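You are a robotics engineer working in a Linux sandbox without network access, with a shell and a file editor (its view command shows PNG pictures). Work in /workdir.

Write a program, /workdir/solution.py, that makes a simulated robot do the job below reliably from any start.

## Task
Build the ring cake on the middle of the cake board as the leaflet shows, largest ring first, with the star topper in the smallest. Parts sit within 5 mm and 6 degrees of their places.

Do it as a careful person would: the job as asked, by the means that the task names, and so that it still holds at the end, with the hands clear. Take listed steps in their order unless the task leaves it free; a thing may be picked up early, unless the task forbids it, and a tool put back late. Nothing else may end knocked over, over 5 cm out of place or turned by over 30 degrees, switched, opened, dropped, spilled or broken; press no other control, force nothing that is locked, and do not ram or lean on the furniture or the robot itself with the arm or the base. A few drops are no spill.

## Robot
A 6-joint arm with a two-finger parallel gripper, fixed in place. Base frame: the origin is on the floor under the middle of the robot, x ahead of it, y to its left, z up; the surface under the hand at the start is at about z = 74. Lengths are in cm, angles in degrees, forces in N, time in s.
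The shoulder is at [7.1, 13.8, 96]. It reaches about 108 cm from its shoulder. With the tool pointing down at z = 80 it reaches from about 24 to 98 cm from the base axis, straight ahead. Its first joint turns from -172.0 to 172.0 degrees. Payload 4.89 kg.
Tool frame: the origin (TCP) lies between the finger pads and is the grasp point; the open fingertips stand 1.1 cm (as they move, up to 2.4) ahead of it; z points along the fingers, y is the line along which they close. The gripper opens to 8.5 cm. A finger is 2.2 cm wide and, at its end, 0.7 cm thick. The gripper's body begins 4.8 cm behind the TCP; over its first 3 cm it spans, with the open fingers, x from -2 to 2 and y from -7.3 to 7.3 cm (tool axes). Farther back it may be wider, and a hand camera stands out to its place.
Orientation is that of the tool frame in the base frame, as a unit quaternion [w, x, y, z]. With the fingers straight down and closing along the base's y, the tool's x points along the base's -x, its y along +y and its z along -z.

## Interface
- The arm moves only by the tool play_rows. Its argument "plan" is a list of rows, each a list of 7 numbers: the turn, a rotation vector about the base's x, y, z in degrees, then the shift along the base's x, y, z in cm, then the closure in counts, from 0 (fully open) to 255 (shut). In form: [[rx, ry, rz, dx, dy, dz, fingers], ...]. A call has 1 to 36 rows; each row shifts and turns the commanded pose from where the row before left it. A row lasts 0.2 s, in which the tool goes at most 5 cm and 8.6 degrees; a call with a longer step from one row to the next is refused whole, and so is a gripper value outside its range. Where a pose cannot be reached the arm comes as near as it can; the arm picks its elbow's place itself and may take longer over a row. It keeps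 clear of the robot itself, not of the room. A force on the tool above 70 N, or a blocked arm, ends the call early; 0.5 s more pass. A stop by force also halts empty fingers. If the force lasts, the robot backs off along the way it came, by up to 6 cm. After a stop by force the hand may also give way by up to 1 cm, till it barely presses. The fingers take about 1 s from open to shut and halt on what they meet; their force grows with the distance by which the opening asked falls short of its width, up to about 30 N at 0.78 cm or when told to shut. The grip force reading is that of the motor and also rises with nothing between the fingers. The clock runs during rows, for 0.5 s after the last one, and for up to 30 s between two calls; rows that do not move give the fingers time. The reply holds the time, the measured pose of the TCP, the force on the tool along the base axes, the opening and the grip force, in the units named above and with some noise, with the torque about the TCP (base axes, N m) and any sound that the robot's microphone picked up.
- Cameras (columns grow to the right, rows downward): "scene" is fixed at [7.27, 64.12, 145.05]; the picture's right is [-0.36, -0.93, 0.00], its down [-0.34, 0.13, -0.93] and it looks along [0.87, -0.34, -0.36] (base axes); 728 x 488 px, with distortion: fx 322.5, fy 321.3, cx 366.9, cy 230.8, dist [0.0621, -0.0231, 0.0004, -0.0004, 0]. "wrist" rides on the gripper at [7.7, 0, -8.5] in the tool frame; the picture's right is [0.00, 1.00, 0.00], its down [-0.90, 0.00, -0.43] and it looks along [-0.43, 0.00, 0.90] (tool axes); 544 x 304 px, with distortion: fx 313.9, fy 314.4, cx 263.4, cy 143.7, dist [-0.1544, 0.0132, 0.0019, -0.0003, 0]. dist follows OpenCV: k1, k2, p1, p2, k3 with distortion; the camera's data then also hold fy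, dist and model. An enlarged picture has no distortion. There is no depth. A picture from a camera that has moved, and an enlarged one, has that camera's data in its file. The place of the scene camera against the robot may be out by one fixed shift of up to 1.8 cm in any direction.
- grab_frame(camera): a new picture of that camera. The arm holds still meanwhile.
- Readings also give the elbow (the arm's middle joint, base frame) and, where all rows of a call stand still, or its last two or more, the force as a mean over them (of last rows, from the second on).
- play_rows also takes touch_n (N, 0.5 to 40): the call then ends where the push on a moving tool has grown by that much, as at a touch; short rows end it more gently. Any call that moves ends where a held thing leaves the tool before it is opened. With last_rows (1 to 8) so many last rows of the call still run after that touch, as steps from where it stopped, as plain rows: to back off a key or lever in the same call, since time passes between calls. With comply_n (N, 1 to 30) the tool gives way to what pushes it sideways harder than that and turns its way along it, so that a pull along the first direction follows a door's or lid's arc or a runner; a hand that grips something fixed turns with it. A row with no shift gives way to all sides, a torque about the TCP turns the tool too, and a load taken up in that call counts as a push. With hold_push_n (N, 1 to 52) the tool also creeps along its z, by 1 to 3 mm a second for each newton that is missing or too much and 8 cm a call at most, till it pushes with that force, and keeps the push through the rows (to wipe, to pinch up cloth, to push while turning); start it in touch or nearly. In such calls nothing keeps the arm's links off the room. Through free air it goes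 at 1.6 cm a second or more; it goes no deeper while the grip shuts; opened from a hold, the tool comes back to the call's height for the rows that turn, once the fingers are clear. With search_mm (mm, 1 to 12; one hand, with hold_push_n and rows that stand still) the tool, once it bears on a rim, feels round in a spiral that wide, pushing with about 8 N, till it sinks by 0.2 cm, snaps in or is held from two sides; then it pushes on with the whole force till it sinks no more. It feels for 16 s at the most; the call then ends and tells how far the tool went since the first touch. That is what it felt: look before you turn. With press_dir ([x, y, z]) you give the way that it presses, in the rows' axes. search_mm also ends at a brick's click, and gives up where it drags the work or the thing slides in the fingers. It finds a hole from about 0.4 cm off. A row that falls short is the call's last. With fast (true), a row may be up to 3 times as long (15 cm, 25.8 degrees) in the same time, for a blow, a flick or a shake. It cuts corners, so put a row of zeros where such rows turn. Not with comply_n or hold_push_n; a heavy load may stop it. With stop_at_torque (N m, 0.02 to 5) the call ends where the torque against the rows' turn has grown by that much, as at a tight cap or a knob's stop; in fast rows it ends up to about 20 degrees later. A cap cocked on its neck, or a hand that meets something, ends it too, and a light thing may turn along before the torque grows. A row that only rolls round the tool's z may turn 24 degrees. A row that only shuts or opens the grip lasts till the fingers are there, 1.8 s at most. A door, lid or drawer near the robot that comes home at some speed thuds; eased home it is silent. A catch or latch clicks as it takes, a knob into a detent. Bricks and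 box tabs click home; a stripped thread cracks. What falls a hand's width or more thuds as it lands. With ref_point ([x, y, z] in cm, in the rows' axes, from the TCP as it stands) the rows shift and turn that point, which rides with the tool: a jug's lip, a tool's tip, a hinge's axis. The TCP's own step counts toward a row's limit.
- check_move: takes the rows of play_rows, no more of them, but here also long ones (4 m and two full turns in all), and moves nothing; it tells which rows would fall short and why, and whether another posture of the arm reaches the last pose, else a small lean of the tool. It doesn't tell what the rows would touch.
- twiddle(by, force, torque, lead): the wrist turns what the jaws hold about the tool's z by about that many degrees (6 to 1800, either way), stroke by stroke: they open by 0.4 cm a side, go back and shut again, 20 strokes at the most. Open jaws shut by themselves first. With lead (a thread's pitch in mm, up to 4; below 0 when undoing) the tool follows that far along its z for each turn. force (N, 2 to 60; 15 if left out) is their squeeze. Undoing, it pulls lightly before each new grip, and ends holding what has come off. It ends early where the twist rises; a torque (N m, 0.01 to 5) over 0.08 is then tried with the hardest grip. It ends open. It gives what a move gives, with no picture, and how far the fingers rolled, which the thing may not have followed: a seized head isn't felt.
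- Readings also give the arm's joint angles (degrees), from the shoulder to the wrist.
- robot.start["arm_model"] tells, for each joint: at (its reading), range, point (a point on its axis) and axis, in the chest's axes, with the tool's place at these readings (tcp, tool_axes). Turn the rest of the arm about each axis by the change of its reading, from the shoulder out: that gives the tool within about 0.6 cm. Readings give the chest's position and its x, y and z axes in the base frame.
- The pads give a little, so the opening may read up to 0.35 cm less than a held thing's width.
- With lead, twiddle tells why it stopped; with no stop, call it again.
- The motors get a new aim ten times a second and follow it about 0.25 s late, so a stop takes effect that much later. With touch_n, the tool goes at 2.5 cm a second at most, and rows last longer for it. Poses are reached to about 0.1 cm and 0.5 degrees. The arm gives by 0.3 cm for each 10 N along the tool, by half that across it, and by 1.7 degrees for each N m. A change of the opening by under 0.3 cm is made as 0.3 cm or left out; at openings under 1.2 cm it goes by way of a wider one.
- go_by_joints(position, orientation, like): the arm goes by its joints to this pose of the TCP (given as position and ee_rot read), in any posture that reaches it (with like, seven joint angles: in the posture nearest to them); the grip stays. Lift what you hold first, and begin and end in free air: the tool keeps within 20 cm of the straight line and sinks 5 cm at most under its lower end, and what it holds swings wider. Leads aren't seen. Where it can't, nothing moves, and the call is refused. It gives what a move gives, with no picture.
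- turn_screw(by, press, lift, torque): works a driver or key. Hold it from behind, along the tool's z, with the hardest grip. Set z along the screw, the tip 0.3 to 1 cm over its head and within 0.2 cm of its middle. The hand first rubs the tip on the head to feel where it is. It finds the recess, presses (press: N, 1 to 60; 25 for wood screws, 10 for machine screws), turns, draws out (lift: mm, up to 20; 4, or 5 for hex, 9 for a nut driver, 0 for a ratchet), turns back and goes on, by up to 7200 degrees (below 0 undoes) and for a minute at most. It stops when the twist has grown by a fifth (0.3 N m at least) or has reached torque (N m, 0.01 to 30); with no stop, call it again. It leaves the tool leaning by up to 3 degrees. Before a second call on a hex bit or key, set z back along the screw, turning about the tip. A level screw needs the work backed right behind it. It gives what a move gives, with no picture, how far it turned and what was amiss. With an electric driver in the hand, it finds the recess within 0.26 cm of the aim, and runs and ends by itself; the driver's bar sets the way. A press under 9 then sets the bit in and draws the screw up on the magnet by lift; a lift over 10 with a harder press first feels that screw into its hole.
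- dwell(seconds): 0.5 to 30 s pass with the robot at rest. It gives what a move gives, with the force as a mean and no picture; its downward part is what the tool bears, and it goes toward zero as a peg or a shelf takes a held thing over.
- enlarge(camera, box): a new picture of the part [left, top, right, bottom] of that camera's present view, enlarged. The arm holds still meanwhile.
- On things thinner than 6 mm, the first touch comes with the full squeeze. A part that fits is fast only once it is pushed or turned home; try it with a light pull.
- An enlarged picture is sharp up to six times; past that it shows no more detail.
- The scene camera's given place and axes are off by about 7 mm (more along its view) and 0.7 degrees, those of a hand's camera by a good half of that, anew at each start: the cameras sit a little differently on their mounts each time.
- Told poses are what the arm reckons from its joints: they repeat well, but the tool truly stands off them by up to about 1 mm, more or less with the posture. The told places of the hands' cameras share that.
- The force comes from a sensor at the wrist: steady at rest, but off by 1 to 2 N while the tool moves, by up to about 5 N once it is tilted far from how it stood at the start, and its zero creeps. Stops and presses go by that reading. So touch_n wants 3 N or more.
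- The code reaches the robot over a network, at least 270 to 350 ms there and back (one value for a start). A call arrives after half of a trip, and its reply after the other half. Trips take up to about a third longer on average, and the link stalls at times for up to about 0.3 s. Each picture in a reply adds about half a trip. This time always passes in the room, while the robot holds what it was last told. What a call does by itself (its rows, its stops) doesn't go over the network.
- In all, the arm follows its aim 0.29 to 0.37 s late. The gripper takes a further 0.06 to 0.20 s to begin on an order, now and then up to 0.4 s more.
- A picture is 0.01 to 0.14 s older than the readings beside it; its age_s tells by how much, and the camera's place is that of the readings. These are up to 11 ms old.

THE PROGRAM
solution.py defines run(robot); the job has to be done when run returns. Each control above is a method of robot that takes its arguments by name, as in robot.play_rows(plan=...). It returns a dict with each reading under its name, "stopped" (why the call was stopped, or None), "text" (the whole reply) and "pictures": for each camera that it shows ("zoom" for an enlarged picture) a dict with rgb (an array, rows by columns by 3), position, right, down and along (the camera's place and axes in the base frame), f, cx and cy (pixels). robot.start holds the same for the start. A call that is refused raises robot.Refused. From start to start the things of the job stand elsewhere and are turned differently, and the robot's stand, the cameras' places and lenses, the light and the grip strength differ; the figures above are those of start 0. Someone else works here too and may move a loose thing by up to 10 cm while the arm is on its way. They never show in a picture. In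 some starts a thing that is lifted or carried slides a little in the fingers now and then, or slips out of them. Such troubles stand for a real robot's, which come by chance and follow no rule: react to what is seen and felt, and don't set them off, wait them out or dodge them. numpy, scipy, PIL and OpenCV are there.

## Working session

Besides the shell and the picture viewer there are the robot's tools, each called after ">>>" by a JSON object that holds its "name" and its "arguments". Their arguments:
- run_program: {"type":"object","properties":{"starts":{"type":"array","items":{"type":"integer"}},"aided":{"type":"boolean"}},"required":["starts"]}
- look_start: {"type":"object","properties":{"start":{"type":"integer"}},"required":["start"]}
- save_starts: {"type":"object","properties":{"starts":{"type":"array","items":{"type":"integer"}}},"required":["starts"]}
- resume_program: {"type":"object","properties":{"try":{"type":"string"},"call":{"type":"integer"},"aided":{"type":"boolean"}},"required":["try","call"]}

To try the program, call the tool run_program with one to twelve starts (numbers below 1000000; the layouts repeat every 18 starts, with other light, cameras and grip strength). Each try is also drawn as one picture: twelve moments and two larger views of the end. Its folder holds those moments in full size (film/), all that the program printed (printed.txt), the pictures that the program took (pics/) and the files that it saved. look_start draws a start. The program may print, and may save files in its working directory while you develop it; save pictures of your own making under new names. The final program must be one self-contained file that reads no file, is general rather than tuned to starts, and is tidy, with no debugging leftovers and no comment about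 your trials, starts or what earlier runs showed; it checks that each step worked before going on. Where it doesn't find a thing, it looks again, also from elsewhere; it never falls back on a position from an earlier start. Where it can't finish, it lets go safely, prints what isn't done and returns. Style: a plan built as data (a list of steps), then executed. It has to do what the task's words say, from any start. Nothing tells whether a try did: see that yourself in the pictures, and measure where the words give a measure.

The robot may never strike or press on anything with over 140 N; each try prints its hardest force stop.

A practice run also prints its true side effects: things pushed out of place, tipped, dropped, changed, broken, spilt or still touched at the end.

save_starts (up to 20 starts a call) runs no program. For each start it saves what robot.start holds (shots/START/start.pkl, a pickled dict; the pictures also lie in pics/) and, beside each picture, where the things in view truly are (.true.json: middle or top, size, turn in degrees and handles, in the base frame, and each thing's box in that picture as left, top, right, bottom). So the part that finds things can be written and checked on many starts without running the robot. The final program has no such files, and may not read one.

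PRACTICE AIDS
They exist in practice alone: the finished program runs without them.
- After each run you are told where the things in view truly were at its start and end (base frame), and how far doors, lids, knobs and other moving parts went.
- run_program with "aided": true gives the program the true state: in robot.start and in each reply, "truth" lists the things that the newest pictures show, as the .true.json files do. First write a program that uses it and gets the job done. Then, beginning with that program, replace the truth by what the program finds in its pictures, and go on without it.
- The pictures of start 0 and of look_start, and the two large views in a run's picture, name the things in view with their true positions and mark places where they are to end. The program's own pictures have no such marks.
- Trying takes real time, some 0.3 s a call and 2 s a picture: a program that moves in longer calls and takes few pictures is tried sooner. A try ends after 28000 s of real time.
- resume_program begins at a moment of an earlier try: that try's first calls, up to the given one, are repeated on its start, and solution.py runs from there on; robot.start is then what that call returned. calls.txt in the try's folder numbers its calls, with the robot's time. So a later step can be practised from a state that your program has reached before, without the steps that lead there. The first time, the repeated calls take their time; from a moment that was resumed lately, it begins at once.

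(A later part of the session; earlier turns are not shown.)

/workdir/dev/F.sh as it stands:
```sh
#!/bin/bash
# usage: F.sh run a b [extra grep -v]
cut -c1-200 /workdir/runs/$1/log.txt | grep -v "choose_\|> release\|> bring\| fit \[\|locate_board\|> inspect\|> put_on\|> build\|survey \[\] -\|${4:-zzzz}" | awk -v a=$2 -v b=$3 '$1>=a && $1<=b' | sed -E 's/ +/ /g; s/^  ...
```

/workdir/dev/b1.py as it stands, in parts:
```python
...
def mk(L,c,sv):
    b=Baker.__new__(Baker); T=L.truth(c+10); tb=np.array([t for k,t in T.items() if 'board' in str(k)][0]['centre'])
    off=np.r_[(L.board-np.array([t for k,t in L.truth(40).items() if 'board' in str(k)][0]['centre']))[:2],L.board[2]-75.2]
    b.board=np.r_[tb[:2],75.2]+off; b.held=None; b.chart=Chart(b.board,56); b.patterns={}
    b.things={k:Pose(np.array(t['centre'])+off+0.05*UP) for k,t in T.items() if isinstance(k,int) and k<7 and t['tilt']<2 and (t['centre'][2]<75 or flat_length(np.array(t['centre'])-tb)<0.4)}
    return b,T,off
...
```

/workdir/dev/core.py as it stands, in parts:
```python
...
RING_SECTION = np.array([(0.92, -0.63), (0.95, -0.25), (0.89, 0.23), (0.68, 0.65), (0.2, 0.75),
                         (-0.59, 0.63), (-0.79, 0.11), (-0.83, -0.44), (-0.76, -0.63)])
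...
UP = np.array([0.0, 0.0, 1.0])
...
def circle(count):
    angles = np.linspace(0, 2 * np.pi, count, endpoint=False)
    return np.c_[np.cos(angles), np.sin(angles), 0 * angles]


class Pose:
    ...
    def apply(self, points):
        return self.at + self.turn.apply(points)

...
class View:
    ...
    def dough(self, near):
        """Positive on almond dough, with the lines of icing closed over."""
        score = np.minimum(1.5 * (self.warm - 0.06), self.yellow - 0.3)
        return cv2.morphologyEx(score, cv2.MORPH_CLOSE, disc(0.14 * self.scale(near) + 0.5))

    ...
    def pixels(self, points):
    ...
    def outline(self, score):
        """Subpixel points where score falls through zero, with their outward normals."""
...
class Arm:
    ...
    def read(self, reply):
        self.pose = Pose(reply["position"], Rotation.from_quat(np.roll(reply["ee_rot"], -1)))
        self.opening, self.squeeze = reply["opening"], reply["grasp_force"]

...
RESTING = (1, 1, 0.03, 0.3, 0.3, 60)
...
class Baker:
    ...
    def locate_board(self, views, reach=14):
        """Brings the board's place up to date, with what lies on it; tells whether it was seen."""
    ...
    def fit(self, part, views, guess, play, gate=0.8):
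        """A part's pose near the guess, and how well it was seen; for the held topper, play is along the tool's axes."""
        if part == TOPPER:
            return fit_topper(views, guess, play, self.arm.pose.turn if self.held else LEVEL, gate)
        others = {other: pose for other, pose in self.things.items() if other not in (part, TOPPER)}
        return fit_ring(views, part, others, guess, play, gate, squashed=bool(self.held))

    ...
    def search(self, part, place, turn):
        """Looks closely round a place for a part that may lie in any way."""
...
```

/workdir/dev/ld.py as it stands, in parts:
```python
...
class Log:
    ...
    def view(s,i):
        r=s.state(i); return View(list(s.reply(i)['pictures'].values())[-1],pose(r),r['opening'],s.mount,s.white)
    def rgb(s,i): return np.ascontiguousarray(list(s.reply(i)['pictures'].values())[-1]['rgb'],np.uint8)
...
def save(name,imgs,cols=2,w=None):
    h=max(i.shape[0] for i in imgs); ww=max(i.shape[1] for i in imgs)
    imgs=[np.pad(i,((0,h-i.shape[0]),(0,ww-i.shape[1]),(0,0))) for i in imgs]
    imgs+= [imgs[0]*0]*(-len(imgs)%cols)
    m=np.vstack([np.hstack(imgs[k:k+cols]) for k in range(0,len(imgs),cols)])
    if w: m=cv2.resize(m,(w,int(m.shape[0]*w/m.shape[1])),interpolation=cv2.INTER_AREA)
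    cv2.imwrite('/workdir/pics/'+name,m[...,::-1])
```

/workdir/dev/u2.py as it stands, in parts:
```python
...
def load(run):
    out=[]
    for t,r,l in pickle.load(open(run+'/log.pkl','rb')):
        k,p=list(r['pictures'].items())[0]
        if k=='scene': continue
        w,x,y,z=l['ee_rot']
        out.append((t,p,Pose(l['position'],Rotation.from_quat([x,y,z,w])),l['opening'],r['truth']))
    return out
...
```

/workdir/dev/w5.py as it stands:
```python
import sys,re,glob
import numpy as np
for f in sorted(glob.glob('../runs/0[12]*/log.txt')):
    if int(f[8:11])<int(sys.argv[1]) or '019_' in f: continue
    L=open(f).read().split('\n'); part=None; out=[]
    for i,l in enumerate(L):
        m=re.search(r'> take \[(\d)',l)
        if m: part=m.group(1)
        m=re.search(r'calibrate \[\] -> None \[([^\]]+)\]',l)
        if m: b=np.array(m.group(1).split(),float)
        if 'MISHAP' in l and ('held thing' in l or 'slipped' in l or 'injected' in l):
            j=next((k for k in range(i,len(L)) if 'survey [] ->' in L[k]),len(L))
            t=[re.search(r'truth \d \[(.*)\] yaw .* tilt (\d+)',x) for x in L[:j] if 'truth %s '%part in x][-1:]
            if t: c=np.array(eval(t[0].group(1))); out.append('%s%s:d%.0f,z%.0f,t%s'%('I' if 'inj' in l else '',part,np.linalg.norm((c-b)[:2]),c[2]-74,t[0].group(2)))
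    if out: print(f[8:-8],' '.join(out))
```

>>> {"name": "run_program", "arguments": {"starts": [22,25,27,29,30,31,32,33], "aided": true}}

```text
start 22: the program ran to its end; ended at 792 s after 425 calls; force stops 0; side effects: none; picture: runs/026_start22/film.png
truly, at the start (base frame, cm): cake board middle [70.0, -8.0, 74.6], turned -90.0 degrees; almond ring middle [73.5, 12.7, 74.7], turned -7.0 degrees; almond ring middle [74.1, -27.7, 74.7], turned 33.0 degrees; almond ring middle [58.0, -25.5, 74.7], turned 62.0 degrees; almond ring middle [58.5, 10.6, 74.7], turned 93.0 degrees; almond ring middle [53.0, -11.0, 74.7], turned 124.0 degrees; almond ring middle [60.0, 22.2, 74.7], turned -172.0 degrees; almond ring middle [55.4, 0.2, 74.7], turned -144.0 degrees; star topper middle [67.1, -41.9, 78.0], turned -161.0 degrees; topper rest middle [64.5, -35.2, 74.8], turned 0.0 degrees
truly, at the end (base frame, cm): cake board middle [70.0, -8.0, 74.6], turned -90.0 degrees; almond ring middle [70.1, -8.0, 75.9], turned -4.0 degrees; almond ring middle [70.0, -7.9, 77.4], turned 31.0 degrees; almond ring middle [70.1, -8.0, 78.9], turned 61.0 degrees; almond ring middle [70.1, -8.0, 80.4], turned 93.0 degrees; almond ring middle [70.1, -8.0, 81.9], turned 123.0 degrees; almond ring middle [70.0, -8.0, 83.4], turned -172.0 degrees; almond ring middle [70.0, -8.0, 84.9], turned -143.0 degrees; star topper middle [70.1, -8.0, 88.5], turned -90.0 degrees; topper rest middle [64.5, -35.2, 74.8], turned 0.0 degrees
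truly, parts that move: brown carton back top flap turns from 90 (shut) to 0 (open) degrees: 0 at the start, 0 to 0 on the way, 0 at the end; brown carton back wall turns from 90 (shut) to 0 (open) degrees: 178 at the start, 178 to 178 on the way, 178 at the end; brown carton back bottom flap turns from 90 (shut) to 0 (open) degrees: 0 at the start, 0 to 0 on the way, 0 at the end; brown carton right wall turns from 90 (shut) to 0 (open) degrees: 2 at the start, 2 to 2 on the way, 2 at the end; brown carton right top flap turns from 90 (shut) to 0 (open) degrees: -0 at the start, -0 to -0 on the way, -0 at the end
The ring cake is built.
takes 10 ['INJ7', 'take[7]@318:injected slip', 'play@362:stopped in row 6: the held thing left th'] 913s

start 25: the program ran to its end; ended at 836 s after 451 calls; force stops 0; side effects: none; picture: runs/026_start25/film.png
truly, at the start (base frame, cm): cake board middle [79.1, -17.2, 74.6], turned -97.0 degrees; almond ring middle [79.9, 1.0, 74.7], turned 6.0 degrees; almond ring middle [80.5, -37.3, 74.7], turned 24.0 degrees; almond ring middle [59.2, -38.5, 74.7], turned 56.0 degrees; almond ring middle [63.0, -1.5, 74.7], turned 93.0 degrees; almond ring middle [60.8, -21.6, 74.7], turned 125.0 degrees; almond ring middle [60.0, 10.4, 74.7], turned 159.0 degrees; almond ring middle [57.0, -11.5, 74.7], turned -174.0 degrees; star topper middle [67.3, -52.6, 78.0], turned -97.0 degrees; red tape gun middle [70.4, 25.0, 76.9], turned 0.0 degrees
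truly, at the end (base frame, cm): cake board middle [79.1, -17.3, 74.6], turned -97.0 degrees; almond ring middle [79.0, -17.2, 75.9], turned 7.0 degrees; almond ring middle [79.1, -17.2, 77.4], turned 25.0 degrees; almond ring middle [79.1, -17.2, 78.9], turned 56.0 degrees; almond ring middle [79.1, -17.3, 80.4], turned 91.0 degrees; almond ring middle [79.2, -17.2, 81.9], turned 124.0 degrees; almond ring middle [79.2, -17.3, 83.4], turned 151.0 degrees; almond ring middle [79.2, -17.3, 84.9], turned -174.0 degrees; star topper middle [79.2, -17.2, 88.5], turned -90.0 degrees; topper rest middle [69.5, -45.2, 74.8], turned 0.0 degrees
truly, parts that move: brown carton right bottom flap turns from 90 (shut) to 0 (open) degrees: -0 at the start, -0 to -0 on the way, -0 at the end; brown carton right wall turns from 90 (shut) to 0 (open) degrees: 2 at the start, 2 to 2 on the way, 2 at the end; brown carton right top flap turns from 90 (shut) to 0 (open) degrees: -0 at the start, -0 to -0 on the way, -0 at the end; brown carton back bottom flap turns from 90 (shut) to 0 (open) degrees: 0 at the start, 0 to 0 on the way, 0 at the end; brown carton back wall turns from 90 (shut) to 0 (open) degrees: 178 at the start, 178 to 178 on the way, 178 at the end; brown carton back top flap turns from 90 (shut) to 0 (open) degrees: 0 at the start, 0 to 0 on the way, 0 at the end
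The ring cake is built.
takes 11 ['check_part[3]@155:the part is not where it was', 'INJ5', 'put_on_cake[5]@275:injected slip', 'INJ7', 'bring_near[7]@389:injected slip'] 928s

start 27: the program ran to its end; ended at 1312 s after 718 calls; force stops 0; side effects: none; picture: runs/026_start27/film.png
truly, at the start (base frame, cm): cake board middle [80.4, -12.5, 74.6], turned -91.0 degrees; almond ring middle [87.8, 6.1, 74.7], turned -18.0 degrees; almond ring middle [83.6, -32.0, 74.7], turned 30.0 degrees; almond ring middle [66.2, -30.8, 74.7], turned 86.0 degrees; almond ring middle [68.0, 3.5, 74.7], turned 93.0 degrees; almond ring middle [64.4, -16.7, 74.7], turned 122.0 degrees; almond ring middle [63.7, 14.6, 74.7], turned 137.0 degrees; almond ring middle [66.5, -6.2, 74.7], turned -166.0 degrees; star topper middle [77.4, -48.9, 78.0], turned 59.0 degrees; topper rest middle [74.5, -40.2, 74.8], turned 0.0 degrees
truly, at the end (base frame, cm): cake board middle [80.4, -12.6, 74.6], turned -91.0 degrees; almond ring middle [80.3, -12.6, 75.9], turned -15.0 degrees; almond ring middle [80.4, -12.6, 77.4], turned 29.0 degrees; almond ring middle [80.3, -12.6, 78.9], turned 88.0 degrees; almond ring middle [80.3, -12.6, 80.4], turned 92.0 degrees; almond ring middle [80.4, -12.6, 81.9], turned 120.0 degrees; almond ring middle [80.4, -12.6, 83.4], turned 135.0 degrees; almond ring middle [80.4, -12.5, 84.9], turned -165.0 degrees; star topper middle [80.5, -12.5, 88.5], turned 90.0 degrees; topper rest middle [74.5, -40.2, 74.8], turned 0.0 degrees
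truly, parts that move: brown carton right wall turns from 90 (shut) to 0 (open) degrees: 2 at the start, 2 to 2 on the way, 2 at the end; brown carton right bottom flap turns from 90 (shut) to 0 (open) degrees: -0 at the start, -0 to -0 on the way, -0 at the end; brown carton back bottom flap turns from 90 (shut) to 0 (open) degrees: 0 at the start, 0 to 0 on the way, 0 at the end; brown carton back wall turns from 90 (shut) to 0 (open) degrees: 178 at the start, 178 to 178 on the way, 178 at the end; brown carton back top flap turns from 90 (shut) to 0 (open) degrees: 0 at the start, 0 to 0 on the way, 0 at the end
The ring cake is built.
takes 14 ['play@79:stopped in row 5: the held thing left th', 'play@142:stopped in row 6: the held thing left th', 'play@207:stopped in row 6: the held thing left th', 'play@309:stopped in row 5: the held thing left th', 'play@432:stopped in row 5: the held thing left th', 'INJ5', 'put_on_cake[5]@525:injected slip', 'INJ7', 'take[7]@654:injected slip'] 1369s

start 29: the program ran to its end; ended at 1533 s after 792 calls; force stops 0; side effects: none; picture: runs/026_start29/film.png
truly, at the start (base frame, cm): cake board middle [40.3, -51.6, 74.6], turned -135.0 degrees; almond ring middle [56.9, -41.6, 74.7], turned -43.0 degrees; almond ring middle [33.1, -73.8, 74.7], turned 8.0 degrees; almond ring middle [21.3, -56.0, 74.7], turned 32.0 degrees; almond ring middle [42.9, -31.5, 74.7], turned 45.0 degrees; almond ring middle [26.2, -41.7, 74.7], turned 79.0 degrees; almond ring middle [50.6, -22.5, 74.7], turned 122.0 degrees; almond ring middle [34.6, -36.6, 74.7], turned 141.0 degrees; star topper middle [23.5, -82.2, 78.0], turned -3.0 degrees; topper rest middle [17.2, -67.0, 74.8], turned -45.0 degrees
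truly, at the end (base frame, cm): cake board middle [40.3, -51.6, 74.6], turned -135.0 degrees; almond ring middle [40.4, -51.4, 75.9], turned -41.0 degrees; almond ring middle [40.3, -51.7, 77.4], turned 22.0 degrees; almond ring middle [40.4, -51.6, 78.9], turned 33.0 degrees; almond ring middle [40.3, -51.6, 80.4], turned 45.0 degrees; almond ring middle [40.4, -51.6, 81.9], turned 83.0 degrees; almond ring middle [40.4, -51.6, 83.4], turned 137.0 degrees; almond ring middle [40.4, -51.6, 84.9], turned 73.0 degrees; star topper middle [40.5, -51.5, 88.5], turned 46.0 degrees; topper rest middle [17.2, -67.0, 74.8], turned -45.0 degrees
truly, parts that move: brown carton right wall turns from 90 (shut) to 0 (open) degrees: 2 at the start, 2 to 2 on the way, 2 at the end; brown carton right bottom flap turns from 90 (shut) to 0 (open) degrees: -0 at the start, -0 to -0 on the way, -0 at the end; brown carton right top flap turns from 90 (shut) to 0 (open) degrees: -0 at the start, -0 to -0 on the way, -0 at the end; brown carton back bottom flap turns from 90 (shut) to 0 (open) degrees: 0 at the start, 0 to 0 on the way, 0 at the end; brown carton back wall turns from 90 (shut) to 0 (open) degrees: 178 at the start, 178 to 178 on the way, 178 at the end
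The ring cake is built.
takes 16 ['play@102:stopped in row 5: the held thing left th', 'play@158:stopped in row 11: the held thing left t', 'check_part[4]@386:the part is not where it was', 'INJ5', 'put_on_cake[5]@473:injected slip', 'INJ6', 'put_on_cake[6]@634:injected slip', 'INJ7', 'take[7]@729:injected slip'] 1548s

start 30: the program ran to its end; ended at 2207 s after 1188 calls; force stops 0; side effects: none; picture: runs/026_start30/film.png
truly, at the start (base frame, cm): cake board middle [82.3, -16.9, 74.6], turned -90.0 degrees; almond ring middle [86.9, 5.3, 74.7], turned 1.0 degrees; almond ring middle [85.9, -39.6, 74.7], turned 24.0 degrees; almond ring middle [64.9, -35.0, 74.7], turned 71.0 degrees; almond ring middle [66.6, -2.5, 74.7], turned 0.0 degrees; almond ring middle [63.0, -21.0, 74.7], turned 124.0 degrees; almond ring middle [70.8, 11.8, 74.7], turned 153.0 degrees; almond ring middle [62.0, -11.5, 74.7], turned -174.0 degrees; star topper middle [66.0, -48.4, 78.0], turned 133.0 degrees
truly, at the end (base frame, cm): cake board middle [82.4, -17.2, 74.6], turned -90.0 degrees; almond ring middle [82.5, -17.2, 75.9], turned 0.0 degrees; almond ring middle [82.4, -17.2, 77.4], turned 23.0 degrees; almond ring middle [82.5, -17.1, 78.9], turned 68.0 degrees; almond ring middle [82.4, -17.1, 80.4], turned 12.0 degrees; almond ring middle [82.3, -17.1, 81.9], turned 120.0 degrees; almond ring middle [82.5, -17.2, 83.4], turned 126.0 degrees; almond ring middle [82.5, -17.1, 84.9], turned -176.0 degrees; star topper middle [82.5, -17.0, 88.5], turned 87.0 degrees
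truly, parts that move: brown carton right bottom flap turns from 90 (shut) to 0 (open) degrees: -0 at the start, -0 to -0 on the way, -0 at the end; brown carton right wall turns from 90 (shut) to 0 (open) degrees: 2 at the start, 2 to 2 on the way, 2 at the end; brown carton back wall turns from 90 (shut) to 0 (open) degrees: 178 at the start, 178 to 178 on the way, 178 at the end; brown carton back bottom flap turns from 90 (shut) to 0 (open) degrees: 0 at the start, 0 to 0 on the way, 0 at the end; brown carton back top flap turns from 90 (shut) to 0 (open) degrees: 0 at the start, 0 to 0 on the way, 0 at the end; brown carton right top flap turns from 90 (shut) to 0 (open) degrees: -0 at the start, -0 to -0 on the way, -0 at the end
The ring cake is built.
takes 24 ['INJ5', 'put_on_cake[5]@252:injected slip', 'pinch[2.3]@345:the fingers found nothing to hold', 'take[3]@533:a finger touched something on its way in', 'check_hold@986:the part slipped out of the fingers', 'INJ6', 'put_on_cake[6]@1041:injected slip', 'INJ7', 'take[7]@1124:injected slip'] 2339s

start 31: the program ran to its end; ended at 986 s after 521 calls; force stops 0; side effects: none; picture: runs/026_start31/film.png
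truly, at the start (base frame, cm): cake board middle [71.4, -12.4, 74.6], turned -96.0 degrees; almond ring middle [74.5, 8.0, 74.7], turned -7.0 degrees; almond ring middle [75.7, -35.4, 74.7], turned 45.0 degrees; almond ring middle [58.0, -30.5, 74.7], turned 62.0 degrees; almond ring middle [60.7, 3.7, 74.7], turned 89.0 degrees; almond ring middle [53.0, -16.0, 74.7], turned 124.0 degrees; almond ring middle [60.3, 16.8, 74.7], turned 76.0 degrees; almond ring middle [49.4, -6.4, 74.7], turned -174.0 degrees; star topper middle [50.5, -44.0, 78.0], turned -74.0 degrees; topper rest middle [64.5, -40.2, 74.8], turned 0.0 degrees
truly, at the end (base frame, cm): cake board middle [71.4, -12.4, 74.6], turned -96.0 degrees; almond ring middle [71.4, -12.4, 75.9], turned -8.0 degrees; almond ring middle [71.5, -12.4, 77.4], turned 44.0 degrees; almond ring middle [71.5, -12.4, 78.9], turned 62.0 degrees; almond ring middle [71.5, -12.4, 80.4], turned 89.0 degrees; almond ring middle [71.4, -12.4, 81.9], turned 126.0 degrees; almond ring middle [71.4, -12.4, 83.4], turned 75.0 degrees; almond ring middle [71.4, -12.4, 84.9], turned -174.0 degrees; star topper middle [71.4, -12.3, 88.5], turned -89.0 degrees; topper rest middle [64.5, -40.2, 74.8], turned 0.0 degrees
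truly, parts that move: brown carton right bottom flap turns from 90 (shut) to 0 (open) degrees: -0 at the start, -0 to -0 on the way, -0 at the end; brown carton right wall turns from 90 (shut) to 0 (open) degrees: 2 at the start, 2 to 2 on the way, 2 at the end; brown carton right top flap turns from 90 (shut) to 0 (open) degrees: -0 at the start, -0 to -0 on the way, -0 at the end; brown carton back wall turns from 90 (shut) to 0 (open) degrees: 178 at the start, 178 to 178 on the way, 178 at the end; brown carton back bottom flap turns from 90 (shut) to 0 (open) degrees: 0 at the start, 0 to 0 on the way, 0 at the end; brown carton back top flap turns from 90 (shut) to 0 (open) degrees: 0 at the start, 0 to 0 on the way, 0 at the end
The ring cake is built.
takes 12 ['play@148:stopped in row 6: the held thing left th', 'check_part[2]@184:the part is not where it was', 'play@304:stopped in row 5: the held thing left th', 'INJ7', 'bring_near[7]@459:injected slip'] 1056s

start 32: the program ran to its end; ended at 1383 s after 773 calls; force stops 0; side effects: none; picture: runs/026_start32/film.png
truly, at the start (base frame, cm): cake board middle [71.1, -7.4, 74.6], turned -84.0 degrees; almond ring middle [75.3, 11.7, 74.7], turned 3.0 degrees; almond ring middle [73.5, -26.5, 74.7], turned 31.0 degrees; almond ring middle [58.0, -25.5, 74.7], turned 62.0 degrees; almond ring middle [58.0, 8.5, 74.7], turned 93.0 degrees; almond ring middle [54.4, -11.0, 74.7], turned 125.0 degrees; almond ring middle [52.6, 17.3, 74.7], turned 176.0 degrees; almond ring middle [53.0, -1.2, 74.7], turned -173.0 degrees; star topper middle [62.8, -43.9, 78.0], turned 120.0 degrees; leaflet middle [94.3, 0.3, 87.3], turned -90.0 degrees; red tape gun middle [65.4, 35.0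, 76.9], turned 0.0 degrees; topper rest middle [64.5, -35.2, 74.8], turned 0.0 degrees
truly, at the end (base frame, cm): cake board middle [71.1, -7.4, 74.6], turned -84.0 degrees; almond ring middle [71.1, -7.4, 75.9], turned 1.0 degrees; almond ring middle [71.2, -7.3, 77.4], turned 31.0 degrees; almond ring middle [71.2, -7.4, 78.9], turned 62.0 degrees; almond ring middle [71.3, -7.3, 80.4], turned 92.0 degrees; almond ring middle [71.2, -7.4, 81.9], turned 125.0 degrees; almond ring middle [71.3, -7.3, 83.4], turned 176.0 degrees; almond ring middle [71.2, -7.3, 84.9], turned 177.0 degrees; star topper middle [71.2, -7.4, 88.5], turned 89.0 degrees; topper rest middle [64.5, -35.2, 74.8], turned 0.0 degrees
truly, parts that move: brown carton right wall turns from 90 (shut) to 0 (open) degrees: 2 at the start, 2 to 2 on the way, 2 at the end; brown carton back top flap turns from 90 (shut) to 0 (open) degrees: 0 at the start, 0 to 0 on the way, 0 at the end; brown carton right bottom flap turns from 90 (shut) to 0 (open) degrees: -0 at the start, -0 to -0 on the way, -0 at the end; brown carton back wall turns from 90 (shut) to 0 (open) degrees: 178 at the start, 178 to 178 on the way, 178 at the end; brown carton back bottom flap turns from 90 (shut) to 0 (open) degrees: 0 at the start, 0 to 0 on the way, 0 at the end; brown carton right top flap turns from 90 (shut) to 0 (open) degrees: -0 at the start, -0 to -0 on the way, -0 at the end
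The ring cake is built.
takes 15 ['INJ5', 'put_on_cake[5]@261:injected slip', 'INJ6', 'put_on_cake[6]@339:injected slip', 'pinch[5.35]@426:the fingers found nothing to hold', 'check_hold@489:the part slipped out of the fingers', 'check_hold@563:the part slipped out of the fingers', 'INJ7', 'take[7]@711:injected slip'] 1417s

start 33: the program ran to its end; ended at 1710 s after 895 calls; force stops 0; side effects: none; picture: runs/026_start33/film.png
truly, at the start (base frame, cm): cake board middle [85.1, -11.6, 74.6], turned -91.0 degrees; almond ring middle [89.9, 7.8, 74.7], turned -9.0 degrees; almond ring middle [90.4, -31.9, 74.7], turned 43.0 degrees; almond ring middle [70.9, -32.1, 74.7], turned 83.0 degrees; almond ring middle [73.0, 3.5, 74.7], turned 93.0 degrees; almond ring middle [67.8, -17.9, 74.7], turned 119.0 degrees; almond ring middle [76.2, 13.8, 74.7], turned 167.0 degrees; almond ring middle [69.0, -7.5, 74.7], turned 174.0 degrees; star topper middle [77.6, -46.0, 78.0], turned 7.0 degrees; topper rest middle [79.5, -40.2, 74.8], turned 0.0 degrees
truly, at the end (base frame, cm): cake board middle [85.1, -11.6, 74.6], turned -91.0 degrees; almond ring middle [85.1, -11.7, 75.9], turned -10.0 degrees; almond ring middle [85.1, -11.6, 77.4], turned 44.0 degrees; almond ring middle [85.1, -11.6, 78.9], turned 84.0 degrees; almond ring middle [85.2, -11.6, 80.4], turned 93.0 degrees; almond ring middle [85.2, -11.5, 81.9], turned 119.0 degrees; almond ring middle [85.2, -11.5, 83.4], turned -156.0 degrees; almond ring middle [85.2, -11.6, 84.9], turned 175.0 degrees; star topper middle [85.1, -11.6, 88.5], turned -89.0 degrees
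truly, parts that move: brown carton right bottom flap turns from 90 (shut) to 0 (open) degrees: -0 at the start, -0 to -0 on the way, -0 at the end; brown carton right wall turns from 90 (shut) to 0 (open) degrees: 2 at the start, 2 to 2 on the way, 2 at the end; brown carton right top flap turns from 90 (shut) to 0 (open) degrees: -0 at the start, -0 to -0 on the way, -0 at the end; brown carton back wall turns from 90 (shut) to 0 (open) degrees: 178 at the start, 178 to 178 on the way, 178 at the end; brown carton back bottom flap turns from 90 (shut) to 0 (open) degrees: 0 at the start, 0 to 0 on the way, 0 at the end; brown carton back top flap turns from 90 (shut) to 0 (open) degrees: 0 at the start, 0 to 0 on the way, 0 at the end
The ring cake is built.
takes 23 ['check_part[1]@89:the part is not where it was', 'INJ5', 'put_on_cake[5]@302:injected slip', 'INJ7', 'take[7]@487:injected slip'] 1831s
```

```bash
cd /workdir; ls runs | tail -9 | tr '\n' ' '; echo; for r in 30 33; do echo "== $r"; dev/F.sh 026_start$r 250 1000 "truth\|pinch\|measure_held\|lower\|> park\|> survey\|> let_go\|> take\|measure \[[0-9]\] \|search \[7\|measure \[7" | head -48; done
```

```text
025_start23 026_start22 026_start25 026_start27 026_start29 026_start30 026_start31 026_start32 026_start33 
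== 30
252 INJECT 5 d 6.9
252 MISHAP in put_on_cake: injected slip
278 > search [5, 15]
294 measure [5, 1.0] -> (P([78.99 -9.24 76.47] y-178 t36.6), 0.35) 
301 inspect_cake None 0:0.13 1:0.12 2:0.03 3:0.08 4:0.11 5:10.79 doubt []
301 > set_aside [5]
370 > search [5, -15]
386 measure [5, 1.0] -> (P([79.13 -9.67 76.43] y-140 t33.7), 0.36) 
393 inspect_cake None 0:0.11 1:0.49 2:0.44 3:0.50 4:0.39 5:10.49 doubt []
393 > set_aside [5]
474 measure [4, 1.0] -> (P([ 82.64 -18.24 81.82] y-0 t0.2), 0.25) 
474 inspect_cake None 0:0.39 1:0.35 2:0.30 3:0.36 4:1.20 doubt [1, 2, 3]
474 > set_aside [4]
529 measure [3, 1.0] -> (P([ 82.17 -17.79 80.1 ] y-2 t20.2), 0.23) 
529 inspect_cake None 0:0.50 1:0.32 2:0.27 3:0.71 doubt [1, 2]
529 > set_aside [3]
533 MISHAP in take: a finger touched something on its way in
558 > search [3, 0]
574 measure [3, 1.0] -> (P([ 83.41 -19.84 80.31] y40 t0.1), 0.31) 
581 inspect_cake None 0:0.46 1:0.28 2:0.23 3:2.89 doubt [1, 2]
581 > set_aside [3]
634 measure [2, 1.0] -> (P([ 82.81 -18.43 78.83] y-0 t0.2), 0.32) 
634 inspect_cake None 0:0.47 1:0.29 2:1.37 doubt [1]
634 > set_aside [2]
688 measure [1, 1.0] -> (P([ 82.84 -18.62 77.3 ] y0 t0.4), 0.42) 
688 inspect_cake None 0:0.48 1:1.56 doubt []
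688 > set_aside [1]
743 inspect_cake None 0:0.44 doubt []
786 measure [0, 1.0] -> (P([ 82.43 -17.23 75.83] y0 t0.2), 0.87) 
786 inspect_cake None 0:0.14 doubt []
822 measure [1, 1.0] -> (P([ 82.26 -17.26 77.28] y0 t0.5), 0.43) 
822 inspect_cake None 0:0.15 1:0.10 doubt []
860 measure [2, 1.0] -> (P([ 82.34 -17.17 78.82] y-0 t0.1), 0.31) 
860 inspect_cake None 0:0.14 1:0.11 2:0.04 doubt []
900 measure [3, 1.0] -> (P([ 82.37 -17.2 80.33] y-0 t0.2), 0.25) 
900 inspect_cake None 0:0.14 1:0.10 2:0.04 3:0.08 doubt []
935 measure [4, 1.0] -> (P([ 82.24 -17.18 81.83] y-0 t0.2), 0.24) 
935 inspect_cake None 0:0.14 1:0.10 2:0.04 3:0.08 4:0.08 doubt []
973 measure [5, 1.0] -> (P([ 82.38 -17.23 83.33] y-0 t0.1), 0.24) 
973 inspect_cake None 0:0.14 1:0.12 2:0.05 3:0.08 4:0.09 5:0.11 doubt []
986 MISHAP in check_hold: the part slipped out of the fingers
== 33
274 measure [4, 1.0] -> (P([ 85.19 -11.51 81.92] y0 t0.2), 0.26) 
274 inspect_cake None 0:0.06 1:0.17 2:0.18 3:0.09 4:0.12 doubt []
294 !! stopped in row 1: the held thing left the tool
302 INJECT 5 d 10.3
302 MISHAP in put_on_cake: injected slip
328 > search [5, -15]
344 measure [5, 1.0] -> (P([81.71 -1.29 75.26] y160 t12.6), 0.44) 
351 inspect_cake None 0:0.07 1:0.16 2:0.22 3:0.08 4:0.15 doubt []
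351 > set_aside [5]
412 inspect_cake None 0:0.05 1:0.15 2:0.22 3:0.09 4:0.11 doubt []
446 measure [5, 1.0] -> (P([ 85.04 -11.54 83.42] y0 t0.4), 0.26) 
446 inspect_cake None 0:0.04 1:0.15 2:0.21 3:0.11 4:0.12 5:0.18 doubt []
474 measure [6, 1.0] -> (P([ 85.08 -11.44 84.91] y-0 t0.2), 0.23) 
474 inspect_cake None 0:0.06 1:0.15 2:0.21 3:0.08 4:0.11 5:0.17 6:0.20 doubt []
487 INJECT 7 d 35.2
487 MISHAP in take: injected slip
520 inspect_cake None 0:0.04 1:0.13 2:0.19 3:0.11 4:0.12 5:0.16 6:0.20 doubt []
548 inspect_cake None 0:0.06 1:0.16 2:0.18 3:0.08 4:0.11 5:0.14 6:0.47 7:0.24 doubt []
548 > set_aside [7]
592 inspect_cake None 0:0.05 1:0.14 2:0.21 3:0.09 4:0.10 5:0.17 6:0.49 doubt []
619 measure [6, 1.0] -> (P([ 85.36 -11.49 84.92] y-0 t0.2), 0.18) 
619 inspect_cake None 0:0.04 1:0.15 2:0.21 3:0.11 4:0.12 5:0.18 6:0.22 doubt []
646 inspect_cake None 0:0.05 1:0.15 2:0.21 3:0.10 4:0.11 5:0.18 6:0.25 7:0.22 doubt []
670 inspect_cake None 0:0.05 1:0.14 2:0.21 3:0.09 4:0.10 5:0.17 6:0.27 7:0.18 doubt []
692 inspect_cake None 0:0.06 1:0.15 2:0.17 3:0.08 4:0.10 5:0.16 6:0.38 7:0.34 doubt []
692 > set_aside [7]
736 inspect_cake None 0:0.06 1:0.14 2:0.21 3:0.12 4:0.11 5:0.19 6:0.42 doubt []
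764 measure [6, 1.0] -> (P([ 85.13 -11.39 84.91] y-0 t0.2), 0.23) 
764 inspect_cake None 0:0.06 1:0.14 2:0.21 3:0.09 4:0.09 5:0.19 6:0.23 doubt []
791 inspect_cake None 0:0.05 1:0.13 2:0.20 3:0.10 4:0.11 5:0.19 6:0.50 7:0.33 doubt []
791 > set_aside [7]
835 inspect_cake None 0:0.04 1:0.15 2:0.22 3:0.10 4:0.12 5:0.21 6:0.52 doubt []
864 measure [6, 1.0] -> (P([ 85.22 -11.52 84.9 ] y-0 t0.2), 0.20) 
864 inspect_cake None 0:0.04 1:0.14 2:0.20 3:0.10 4:0.11 5:0.20 6:0.10 doubt []
893 inspect_cake None 0:0.06 1:0.16 2:0.18 3:0.08 4:0.11 5:0.17 6:0.31 7:0.12 doubt []
```

```bash
cd /workdir/dev && python w5.py 26
```

```text
026_start22 I7:d33,z4,t0 7:d33,z4,t0
026_start25 I5:d12,z1,t0 I7:d36,z4,t0
026_start27 0:d20,z1,t0 0:d15,z1,t0 0:d0,z2,t0 2:d23,z1,t0 4:d16,z1,t0 I5:d2,z9,t0 I7:d36,z4,t0
026_start29 1:d23,z1,t0 1:d6,z3,t23 I5:d11,z1,t13 I6:d11,z1,t180 I7:d35,z4,t0
026_start30 I5:d9,z3,t39 6:d21,z1,t0 I6:d10,z1,t16 I7:d35,z4,t0
026_start31 2:d19,z1,t0 4:d16,z1,t0 I7:d26,z4,t0
026_start32 I5:d10,z1,t13 I6:d9,z3,t78 6:d10,z2,t19 6:d10,z2,t18 I7:d37,z4,t0
026_start33 I5:d11,z1,t12 I7:d35,z4,t0
```

```bash
cd /workdir; cut -c1-190 runs/026_start33/log.txt | awk '($1>=520 && $1<=548) || ($1>=619 && $1<=692) || ($1>=764 && $1<=791) || $1>=864' | grep -v "> \|locate_board\| fit \[\|measure \[" | sed -E 's/ +/ /g; s/^ ?([0-9]+) [0-9]+/\1/; s/([0-9]\.[0-9]{2})[0-9]+/\1/g; s/\[\] -> //; s/-> (None|True) //' | cut -c1-150
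```

```text
529 truth 7 [77.6, -45.8, 78.0] yaw 8.0 tilt 0
530 truth 7 [77.6, -45.8, 80.5] yaw 8.0 tilt 0
531 truth 7 [82.4, -24.0, 80.5] yaw -90.0 tilt 0
534 truth 7 [85.1, -11.4, 91.6] yaw -90.0 tilt 2
538 truth 7 [85.0, -11.4, 91.6] yaw -90.0 tilt 2
539 truth 6 [85.1, -11.4, 84.9] yaw 174.0 tilt 0
539 truth 7 [85.0, -11.5, 88.5] yaw -90.0 tilt 2
540 truth 7 [85.0, -11.4, 88.5] yaw -90.0 tilt 0
629 truth 7 [69.9, -9.2, 80.5] yaw -42.0 tilt 0
630 truth 7 [72.5, -9.6, 80.5] yaw -88.0 tilt 0
633 truth 7 [85.4, -11.5, 91.5] yaw -89.0 tilt 2
637 truth 6 [85.4, -11.5, 84.9] yaw 174.0 tilt 0
637 truth 7 [85.4, -11.5, 88.5] yaw -89.0 tilt 2
638 truth 7 [85.4, -11.5, 88.5] yaw -89.0 tilt 0
653 truth 7 [85.3, -11.5, 88.5] yaw -95.0 tilt 0
654 truth 7 [85.3, -11.5, 91.5] yaw -95.0 tilt 0
655 truth 7 [85.2, -11.5, 91.6] yaw -90.0 tilt 0
659 truth 7 [85.3, -11.4, 91.5] yaw -90.0 tilt 0
660 truth 7 [85.3, -11.5, 91.5] yaw -89.0 tilt 1
661 truth 6 [85.3, -11.5, 84.9] yaw 174.0 tilt 0
661 truth 7 [85.3, -11.5, 88.5] yaw -89.0 tilt 1
662 truth 7 [85.3, -11.4, 88.5] yaw -89.0 tilt 0
677 truth 7 [85.2, -11.4, 88.5] yaw -83.0 tilt 0
678 truth 7 [85.2, -11.4, 91.5] yaw -83.0 tilt 0
679 truth 7 [85.2, -11.3, 91.5] yaw -90.0 tilt 0
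683 truth 6 [85.2, -11.4, 84.9] yaw 174.0 tilt 0
683 truth 7 [85.2, -11.3, 88.5] yaw -90.0 tilt 0
773 truth 7 [81.8, 3.5, 78.0] yaw -43.0 tilt 0
774 truth 7 [81.8, 3.5, 80.5] yaw -43.0 tilt 0
775 truth 7 [82.4, 0.8, 80.5] yaw -89.0 tilt 0
776 truth 7 [82.4, 0.9, 80.5] yaw -89.0 tilt 0
778 truth 7 [85.0, -11.4, 91.5] yaw -89.0 tilt 2
782 truth 6 [85.2, -11.3, 84.9] yaw 175.0 tilt 0
782 truth 7 [85.1, -11.4, 88.5] yaw -89.0 tilt 2
783 truth 7 [85.1, -11.3, 88.5] yaw -89.0 tilt 0
873 truth 7 [81.8, 3.5, 78.0] yaw -43.0 tilt 0
874 truth 7 [81.7, 3.5, 80.5] yaw -43.0 tilt 0
875 truth 7 [82.3, 0.9, 80.5] yaw -89.0 tilt 0
877 truth 7 [82.3, 1.0, 80.5] yaw -89.0 tilt 0
878 truth 7 [85.2, -11.6, 91.5] yaw -89.0 tilt 2
882 truth 7 [85.2, -11.5, 91.5] yaw -89.0 tilt 1
883 truth 7 [85.2, -11.6, 91.5] yaw -89.0 tilt 1
884 truth 6 [85.2, -11.6, 84.9] yaw 175.0 tilt 0
884 truth 7 [85.1, -11.6, 88.5] yaw -89.0 tilt 1
885 truth 7 [85.1, -11.6, 88.5] yaw -89.0 tilt 0
```

```bash
cd /workdir && F() { cut -c1-210 runs/$1/log.txt | awk -v a=$2 -v b=$3 '$1>=a && $1<=b' | grep "measure_held\|lower \|inspect_cake \[\] -\|measure \[\|choose_seat\|truth [67]\|truth cake" | sed -E 's/ +/ /g; s/^ ?([0-9]+) [0-9]+/\1/; s/([0-9]\.[0-9]{2})[0-9]+/\1/g; s/\[\] -> //; s/-> (None|True) //' | cut -c1-160; }; F 026_start33 446 475; echo; F 026_start33 519 548; echo; F 026_start33 640 692; grep "calibrate \[\] -" runs/026_start33/log.txt | cut -c1-160; grep "locate_board" runs/026_start33/log.txt | awk '{print $1,$(NF-2),$(NF-1)}' | tail -22 | tr '\n' ';'
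```

```text
446 measure [5, 1.0] -> (P([ 85.04 -11.54 83.42] y0 t0.4), 0.26) 
446 inspect_cake None 0:0.04 1:0.15 2:0.21 3:0.11 4:0.12 5:0.18 doubt []
454 truth 6 [69.0, -7.4, 74.8] yaw 174.0 tilt 0
455 truth 6 [69.0, -7.4, 74.7] yaw 174.0 tilt 0
458 truth 6 [69.0, -7.4, 74.8] yaw 174.0 tilt 0
459 truth 6 [69.0, -7.4, 77.2] yaw 174.0 tilt 0
459 choose_seat P([ 85.2 -11.63 84.91] y0 t0.0) 
460 truth 6 [72.5, -8.3, 77.2] yaw 174.0 tilt 0
461 truth 6 [72.5, -8.3, 77.3] yaw 174.0 tilt 0
461 measure_held True ((6, P([-0.08 0.05 1.77] y0 t0.1)), P([72.47 -8.3 77.23] y0 t0.0), 1.1)
461 choose_seat P([ 85.2 -11.63 84.91] y0 t0.0) 
462 truth 6 [85.2, -11.7, 86.2] yaw 174.0 tilt 0
464 truth 6 [85.3, -11.6, 84.9] yaw 174.0 tilt 0
464 lower [P([ 85.2 -11.63 84.91] y0 t0.0), 1.3] (P([ 85.24 -11.65 84.9 ] y0 t0.0), 1.3)
474 measure [6, 1.0] -> (P([ 85.08 -11.44 84.91] y-0 t0.2), 0.23) 
474 inspect_cake None 0:0.06 1:0.15 2:0.21 3:0.08 4:0.11 5:0.17 6:0.20 doubt []

520 inspect_cake None 0:0.04 1:0.13 2:0.19 3:0.11 4:0.12 5:0.16 6:0.20 doubt []
529 truth 7 [77.6, -45.8, 78.0] yaw 8.0 tilt 0
530 truth 7 [77.6, -45.8, 80.5] yaw 8.0 tilt 0
530 choose_seat P([ 85.08 -11.44 88.46] y91 t0.0) 
531 truth 7 [82.4, -24.0, 80.5] yaw -90.0 tilt 0
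533 measure_held True ((7, P([ 0.07 -0. 3.14] y179 t1.6)), P([ 82.4 -24.05 80.41] y91 t1.8), 24.1)
533 choose_seat P([ 85.08 -11.44 88.46] y91 t0.0) 
534 truth 7 [85.1, -11.4, 91.6] yaw -90.0 tilt 2
537 measure_held True ((7, P([ 0.07 -0.01 3.14] y179 t1.9)), P([ 85.14 -11.44 91.52] y90 t0.3), 24.1)
538 truth 7 [85.0, -11.4, 91.6] yaw -90.0 tilt 2
539 truth 6 [85.1, -11.4, 84.9] yaw 174.0 tilt 0
539 truth 7 [85.0, -11.5, 88.5] yaw -90.0 tilt 2
539 lower [P([ 85.08 -11.44 88.46] y91 t0.0), 3.0] (P([ 85.04 -11.49 88.47] y90 t0.3), 23.6)
540 truth 7 [85.0, -11.4, 88.5] yaw -90.0 tilt 0
548 measure [7, 1.0] -> (P([ 85. -11.43 88.47] y92 t0.1), 0.48) 
548 inspect_cake None 0:0.06 1:0.16 2:0.18 3:0.08 4:0.11 5:0.14 6:0.47 7:0.24 doubt []

646 measure [7, 1.0] -> (P([ 85.35 -11.46 88.46] y-95 t0.1), 0.51) 
646 inspect_cake None 0:0.05 1:0.15 2:0.21 3:0.10 4:0.11 5:0.18 6:0.25 7:0.22 doubt []
653 truth 7 [85.3, -11.5, 88.5] yaw -95.0 tilt 0
654 truth 7 [85.3, -11.5, 91.5] yaw -95.0 tilt 0
654 choose_seat P([ 85.31 -11.39 88.46] y-90 t0.0) 
655 truth 7 [85.2, -11.5, 91.6] yaw -90.0 tilt 0
658 measure_held True ((7, P([-0.02 -0. 3.09] y-0 t0.8)), P([ 85.27 -11.44 91.54] y-90 t0.8), 24.2)
659 truth 7 [85.3, -11.4, 91.5] yaw -90.0 tilt 0
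660 truth 7 [85.3, -11.5, 91.5] yaw -89.0 tilt 1
661 truth 6 [85.3, -11.5, 84.9] yaw 174.0 tilt 0
661 truth 7 [85.3, -11.5, 88.5] yaw -89.0 tilt 1
661 lower [P([ 85.31 -11.39 88.46] y-90 t0.0), 3.0] (P([ 85.29 -11.42 88.48] y-90 t0.0), 23.9)
662 truth 7 [85.3, -11.4, 88.5] yaw -89.0 tilt 0
670 measure [7, 1.0] -> (P([ 85.28 -11.45 88.46] y-83 t0.0), 0.53) 
670 inspect_cake None 0:0.05 1:0.14 2:0.21 3:0.09 4:0.10 5:0.17 6:0.27 7:0.18 doubt []
677 truth 7 [85.2, -11.4, 88.5] yaw -83.0 tilt 0
678 truth 7 [85.2, -11.4, 91.5] yaw -83.0 tilt 0
678 choose_seat P([ 85.21 -11.34 88.46] y-90 t0.0) 
679 truth 7 [85.2, -11.3, 91.5] yaw -90.0 tilt 0
682 measure_held True ((7, P([-0.01 -0.01 3.21] y0 t0.4)), P([ 85.2 -11.32 91.45] y-90 t0.4), 24.5)
683 truth 6 [85.2, -11.4, 84.9] yaw 174.0 tilt 0
683 truth 7 [85.2, -11.3, 88.5] yaw -90.0 tilt 0
683 lower [P([ 85.21 -11.34 88.46] y-90 t0.0), 3.0] (P([ 85.21 -11.32 88.44] y-90 t0.4), 24.1)
692 measure [7, 1.0] -> (P([ 85.19 -11.26 88.46] y-83 t0.0), 0.49) 
692 inspect_cake None 0:0.06 1:0.15 2:0.17 3:0.08 4:0.10 5:0.16 6:0.38 7:0.34 doubt []
 22    50 calibrate [] -> None [ 85.11 -11.62  75.16] [ 0.3   0.04 -0.17 -0.37 -0.09  0.03]
592 85.2 -11.6;607 85.12 -11.61;619 85.2 -11.63;634 85.14 -11.6;646 85.2 -11.62;656 85.14 -11.6;670 85.2 -11.61;680 85.13 -11.61;692 85.21 -11.6;719 85.08 -11.63;736 85.2 -11.6;753 85.11 -11.59;764 85.2 -11.6;779 85.14 -11.6;791 85.19 -11.6;818 85.06 -11.63;835 85.2 -11.63;852 85.1 -11.59;864 85.19 -11.62;879 85.15 -11.58;893 85.22 -11.61;895 85.09 -11.65;
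```

```bash
cd /workdir/dev && cat > q1.py <<'E'
import glob,re,sys,pickle,collections
import numpy as np
np.set_printoptions(precision=2,suppress=True)
DS=[13.2,11.9,10.6,9.3,8.0,6.7,5.4]
def truth(r): return {(int(np.argmin([abs(d-max(t['size'])) for d in DS])) if t['name']=='almond ring' else 7 if t['name']=='star topper' else t['name']):t for t in r.get('truth') or []}
R=collections.defaultdict(list)
for d in sorted(sum((glob.glob('/workdir/runs/%s_*'%a) for a in sys.argv[1:]),[])):
    s,calls=pickle.load(open(d+'/calls.pkl','rb')); L=open(d+'/log.txt').read().split('\n')
    T=truth(s); at=0; placed=None; board=None; ins=False
    for l in L:
        if not l.strip() or not l.split()[0].isdigit(): continue
        c=int(l.split()[0])
        while at<c: T.update(truth(calls[at][2])); at+=1
        m=re.search(r'> put_on_cake \[(\d)',l)
        if m: placed=int(m.group(1)); ins=False
        if 'MISHAP' in l: placed=None
        m=re.search(r'locate_board .*True \[([^\]]+)\]',l)
        if m: board=np.array(m.group(1).split(),float)
        if '> inspect' in l: ins=True
        m=re.search(r'measure \[(\d), 1.0\] -> \(P\(\[([^\]]+)\] y(-?\d+)',l)
        if m and ins and int(m.group(1))==placed:
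            p=np.array(m.group(2).split(),float); tr=np.array(T[placed]['centre'])-T['cake board']['centre']
            R[placed].append((*tr[:2],*(p-board)[:2],(float(m.group(3))-T[placed]['yaw']+90)%180-90)); 
            e=np.linalg.norm((p-board-tr)[:2])
            if e>0.2 or np.linalg.norm(tr[:2])>0.25: print(d[14:],c,placed,'true',tr[:2],'meas',(p-board)[:2])
            placed=None
for k,v in sorted(R.items()):
    v=np.array(v); n=lambda a: np.percentile(np.linalg.norm(a,axis=1),[50,90,100])
    print(k,len(v),'true',n(v[:,:2]),'meas',n(v[:,2:4]),'err',n(v[:,2:4]-v[:,:2]),'half',n(v[:,2:4]/2-v[:,:2]), np.sort(v[:,4]) if k==7 else '')
E
python q1.py 023 026
```

```text
023_start21 765 6 true [ 0.1 -0.1] meas [-0.09  0.14]
023_start23 613 6 true [0.1 0.1] meas [-0.08  0.01]
023_start28 848 3 true [0.1 0. ] meas [-0.14  0.1 ]
023_start28 957 6 true [ 0.1 -0.1] meas [-0.02  0.1 ]
026_start33 203 2 true [0. 0.] meas [-0.21  0.  ]
026_start33 446 5 true [0.1 0. ] meas [-0.16  0.09]
026_start33 474 6 true [0.2 0. ] meas [-0.12  0.16]
026_start33 619 6 true [0.4 0. ] meas [0.16 0.14]
026_start33 646 7 true [0.3 0.1] meas [0.15 0.16]
026_start33 670 7 true [0.2 0.2] meas [0.08 0.16]
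026_start33 692 7 true [0.1 0.3] meas [-0.02  0.34]
026_start33 764 6 true [0.3 0. ] meas [-0.07  0.21]
026_start33 791 7 true [0.  0.3] meas [-0.08  0.31]
026_start33 864 6 true [ 0.4 -0.1] meas [0.03 0.1 ]
0 18 true [0.1  0.14 0.22] meas [0.09 0.15 0.18] err [0.05 0.09 0.14] half [0.05 0.1  0.13] 
1 18 true [0.1  0.14 0.22] meas [0.1  0.18 0.25] err [0.11 0.16 0.17] half [0.08 0.14 0.17] 
2 18 true [0.1  0.14 0.22] meas [0.06 0.17 0.21] err [0.08 0.15 0.21] half [0.08 0.14 0.16] 
3 17 true [0.1  0.12 0.22] meas [0.08 0.15 0.17] err [0.07 0.16 0.26] half [0.07 0.14 0.19] 
4 17 true [0.1  0.14 0.14] meas [0.06 0.12 0.16] err [0.09 0.14 0.16] half [0.09 0.12 0.13] 
5 15 true [0.1  0.14 0.22] meas [0.07 0.14 0.18] err [0.07 0.17 0.28] half [0.08 0.16 0.19] 
6 19 true [0.14 0.32 0.41] meas [0.11 0.21 0.25] err [0.11 0.37 0.43] half [0.1  0.33 0.41] 
7 20 true [0.17 0.3  0.32] meas [0.12 0.25 0.34] err [0.08 0.13 0.16] half [0.11 0.18 0.23] [-6. -6. -1. -1.  0.  0.  1.  1.  1.  1.  2.  2.  2.  2.  2.  2.  3.  4.
  6.  7.]
```

```bash
cd /workdir/dev && cat > q2.py <<'E'
from b1 import *
imgs=[]
for run,c in (('026_start33',474),('023_start21',765)):
    L=Log(run); z=[q for q in L.zooms if q<=c][-2:]; b,T,off=mk(L,c-10,0); V=[L.view(i) for i in z]
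    b.locate_board(V); tr=Pose(np.array(T[6]['centre'])-T['cake board']['centre']+b.board-0.55*UP)
    p,s=b.fit(6,V,tr,RESTING,1.0); print(p.at-tr.at,s)
    for i,v in zip(z,V):
        im=L.rgb(i).copy(); pts,_=v.outline(v.dough(p.at)); m=v.pixels(tr.at).astype(int); S=3
        x0,y0=max(m[0]-110,0),max(m[1]-70,0)
        im=cv2.resize(im[y0:y0+170,x0:x0+220],None,fx=S,fy=S,interpolation=cv2.INTER_CUBIC)
        P=lambda u:tuple(((u-(x0,y0)+.5)*S).astype(int))
        for u in pts: cv2.circle(im,P(u),1,(255,0,0),-1)
        for r,h in RING_SECTION[1:5]:
            for u in v.pixels(tr.apply((1.7+r)*circle(60)+h*UP)): cv2.circle(im,P(u),1,(0,0,255),-1)
        imgs.append(im)
save('a.png',imgs,2)
E
python q2.py
```

```text
[-0.33  0.16  0.  ] 0.23074965954839635
[-0.19  0.25 -0.02] 0.25328906413577484
```

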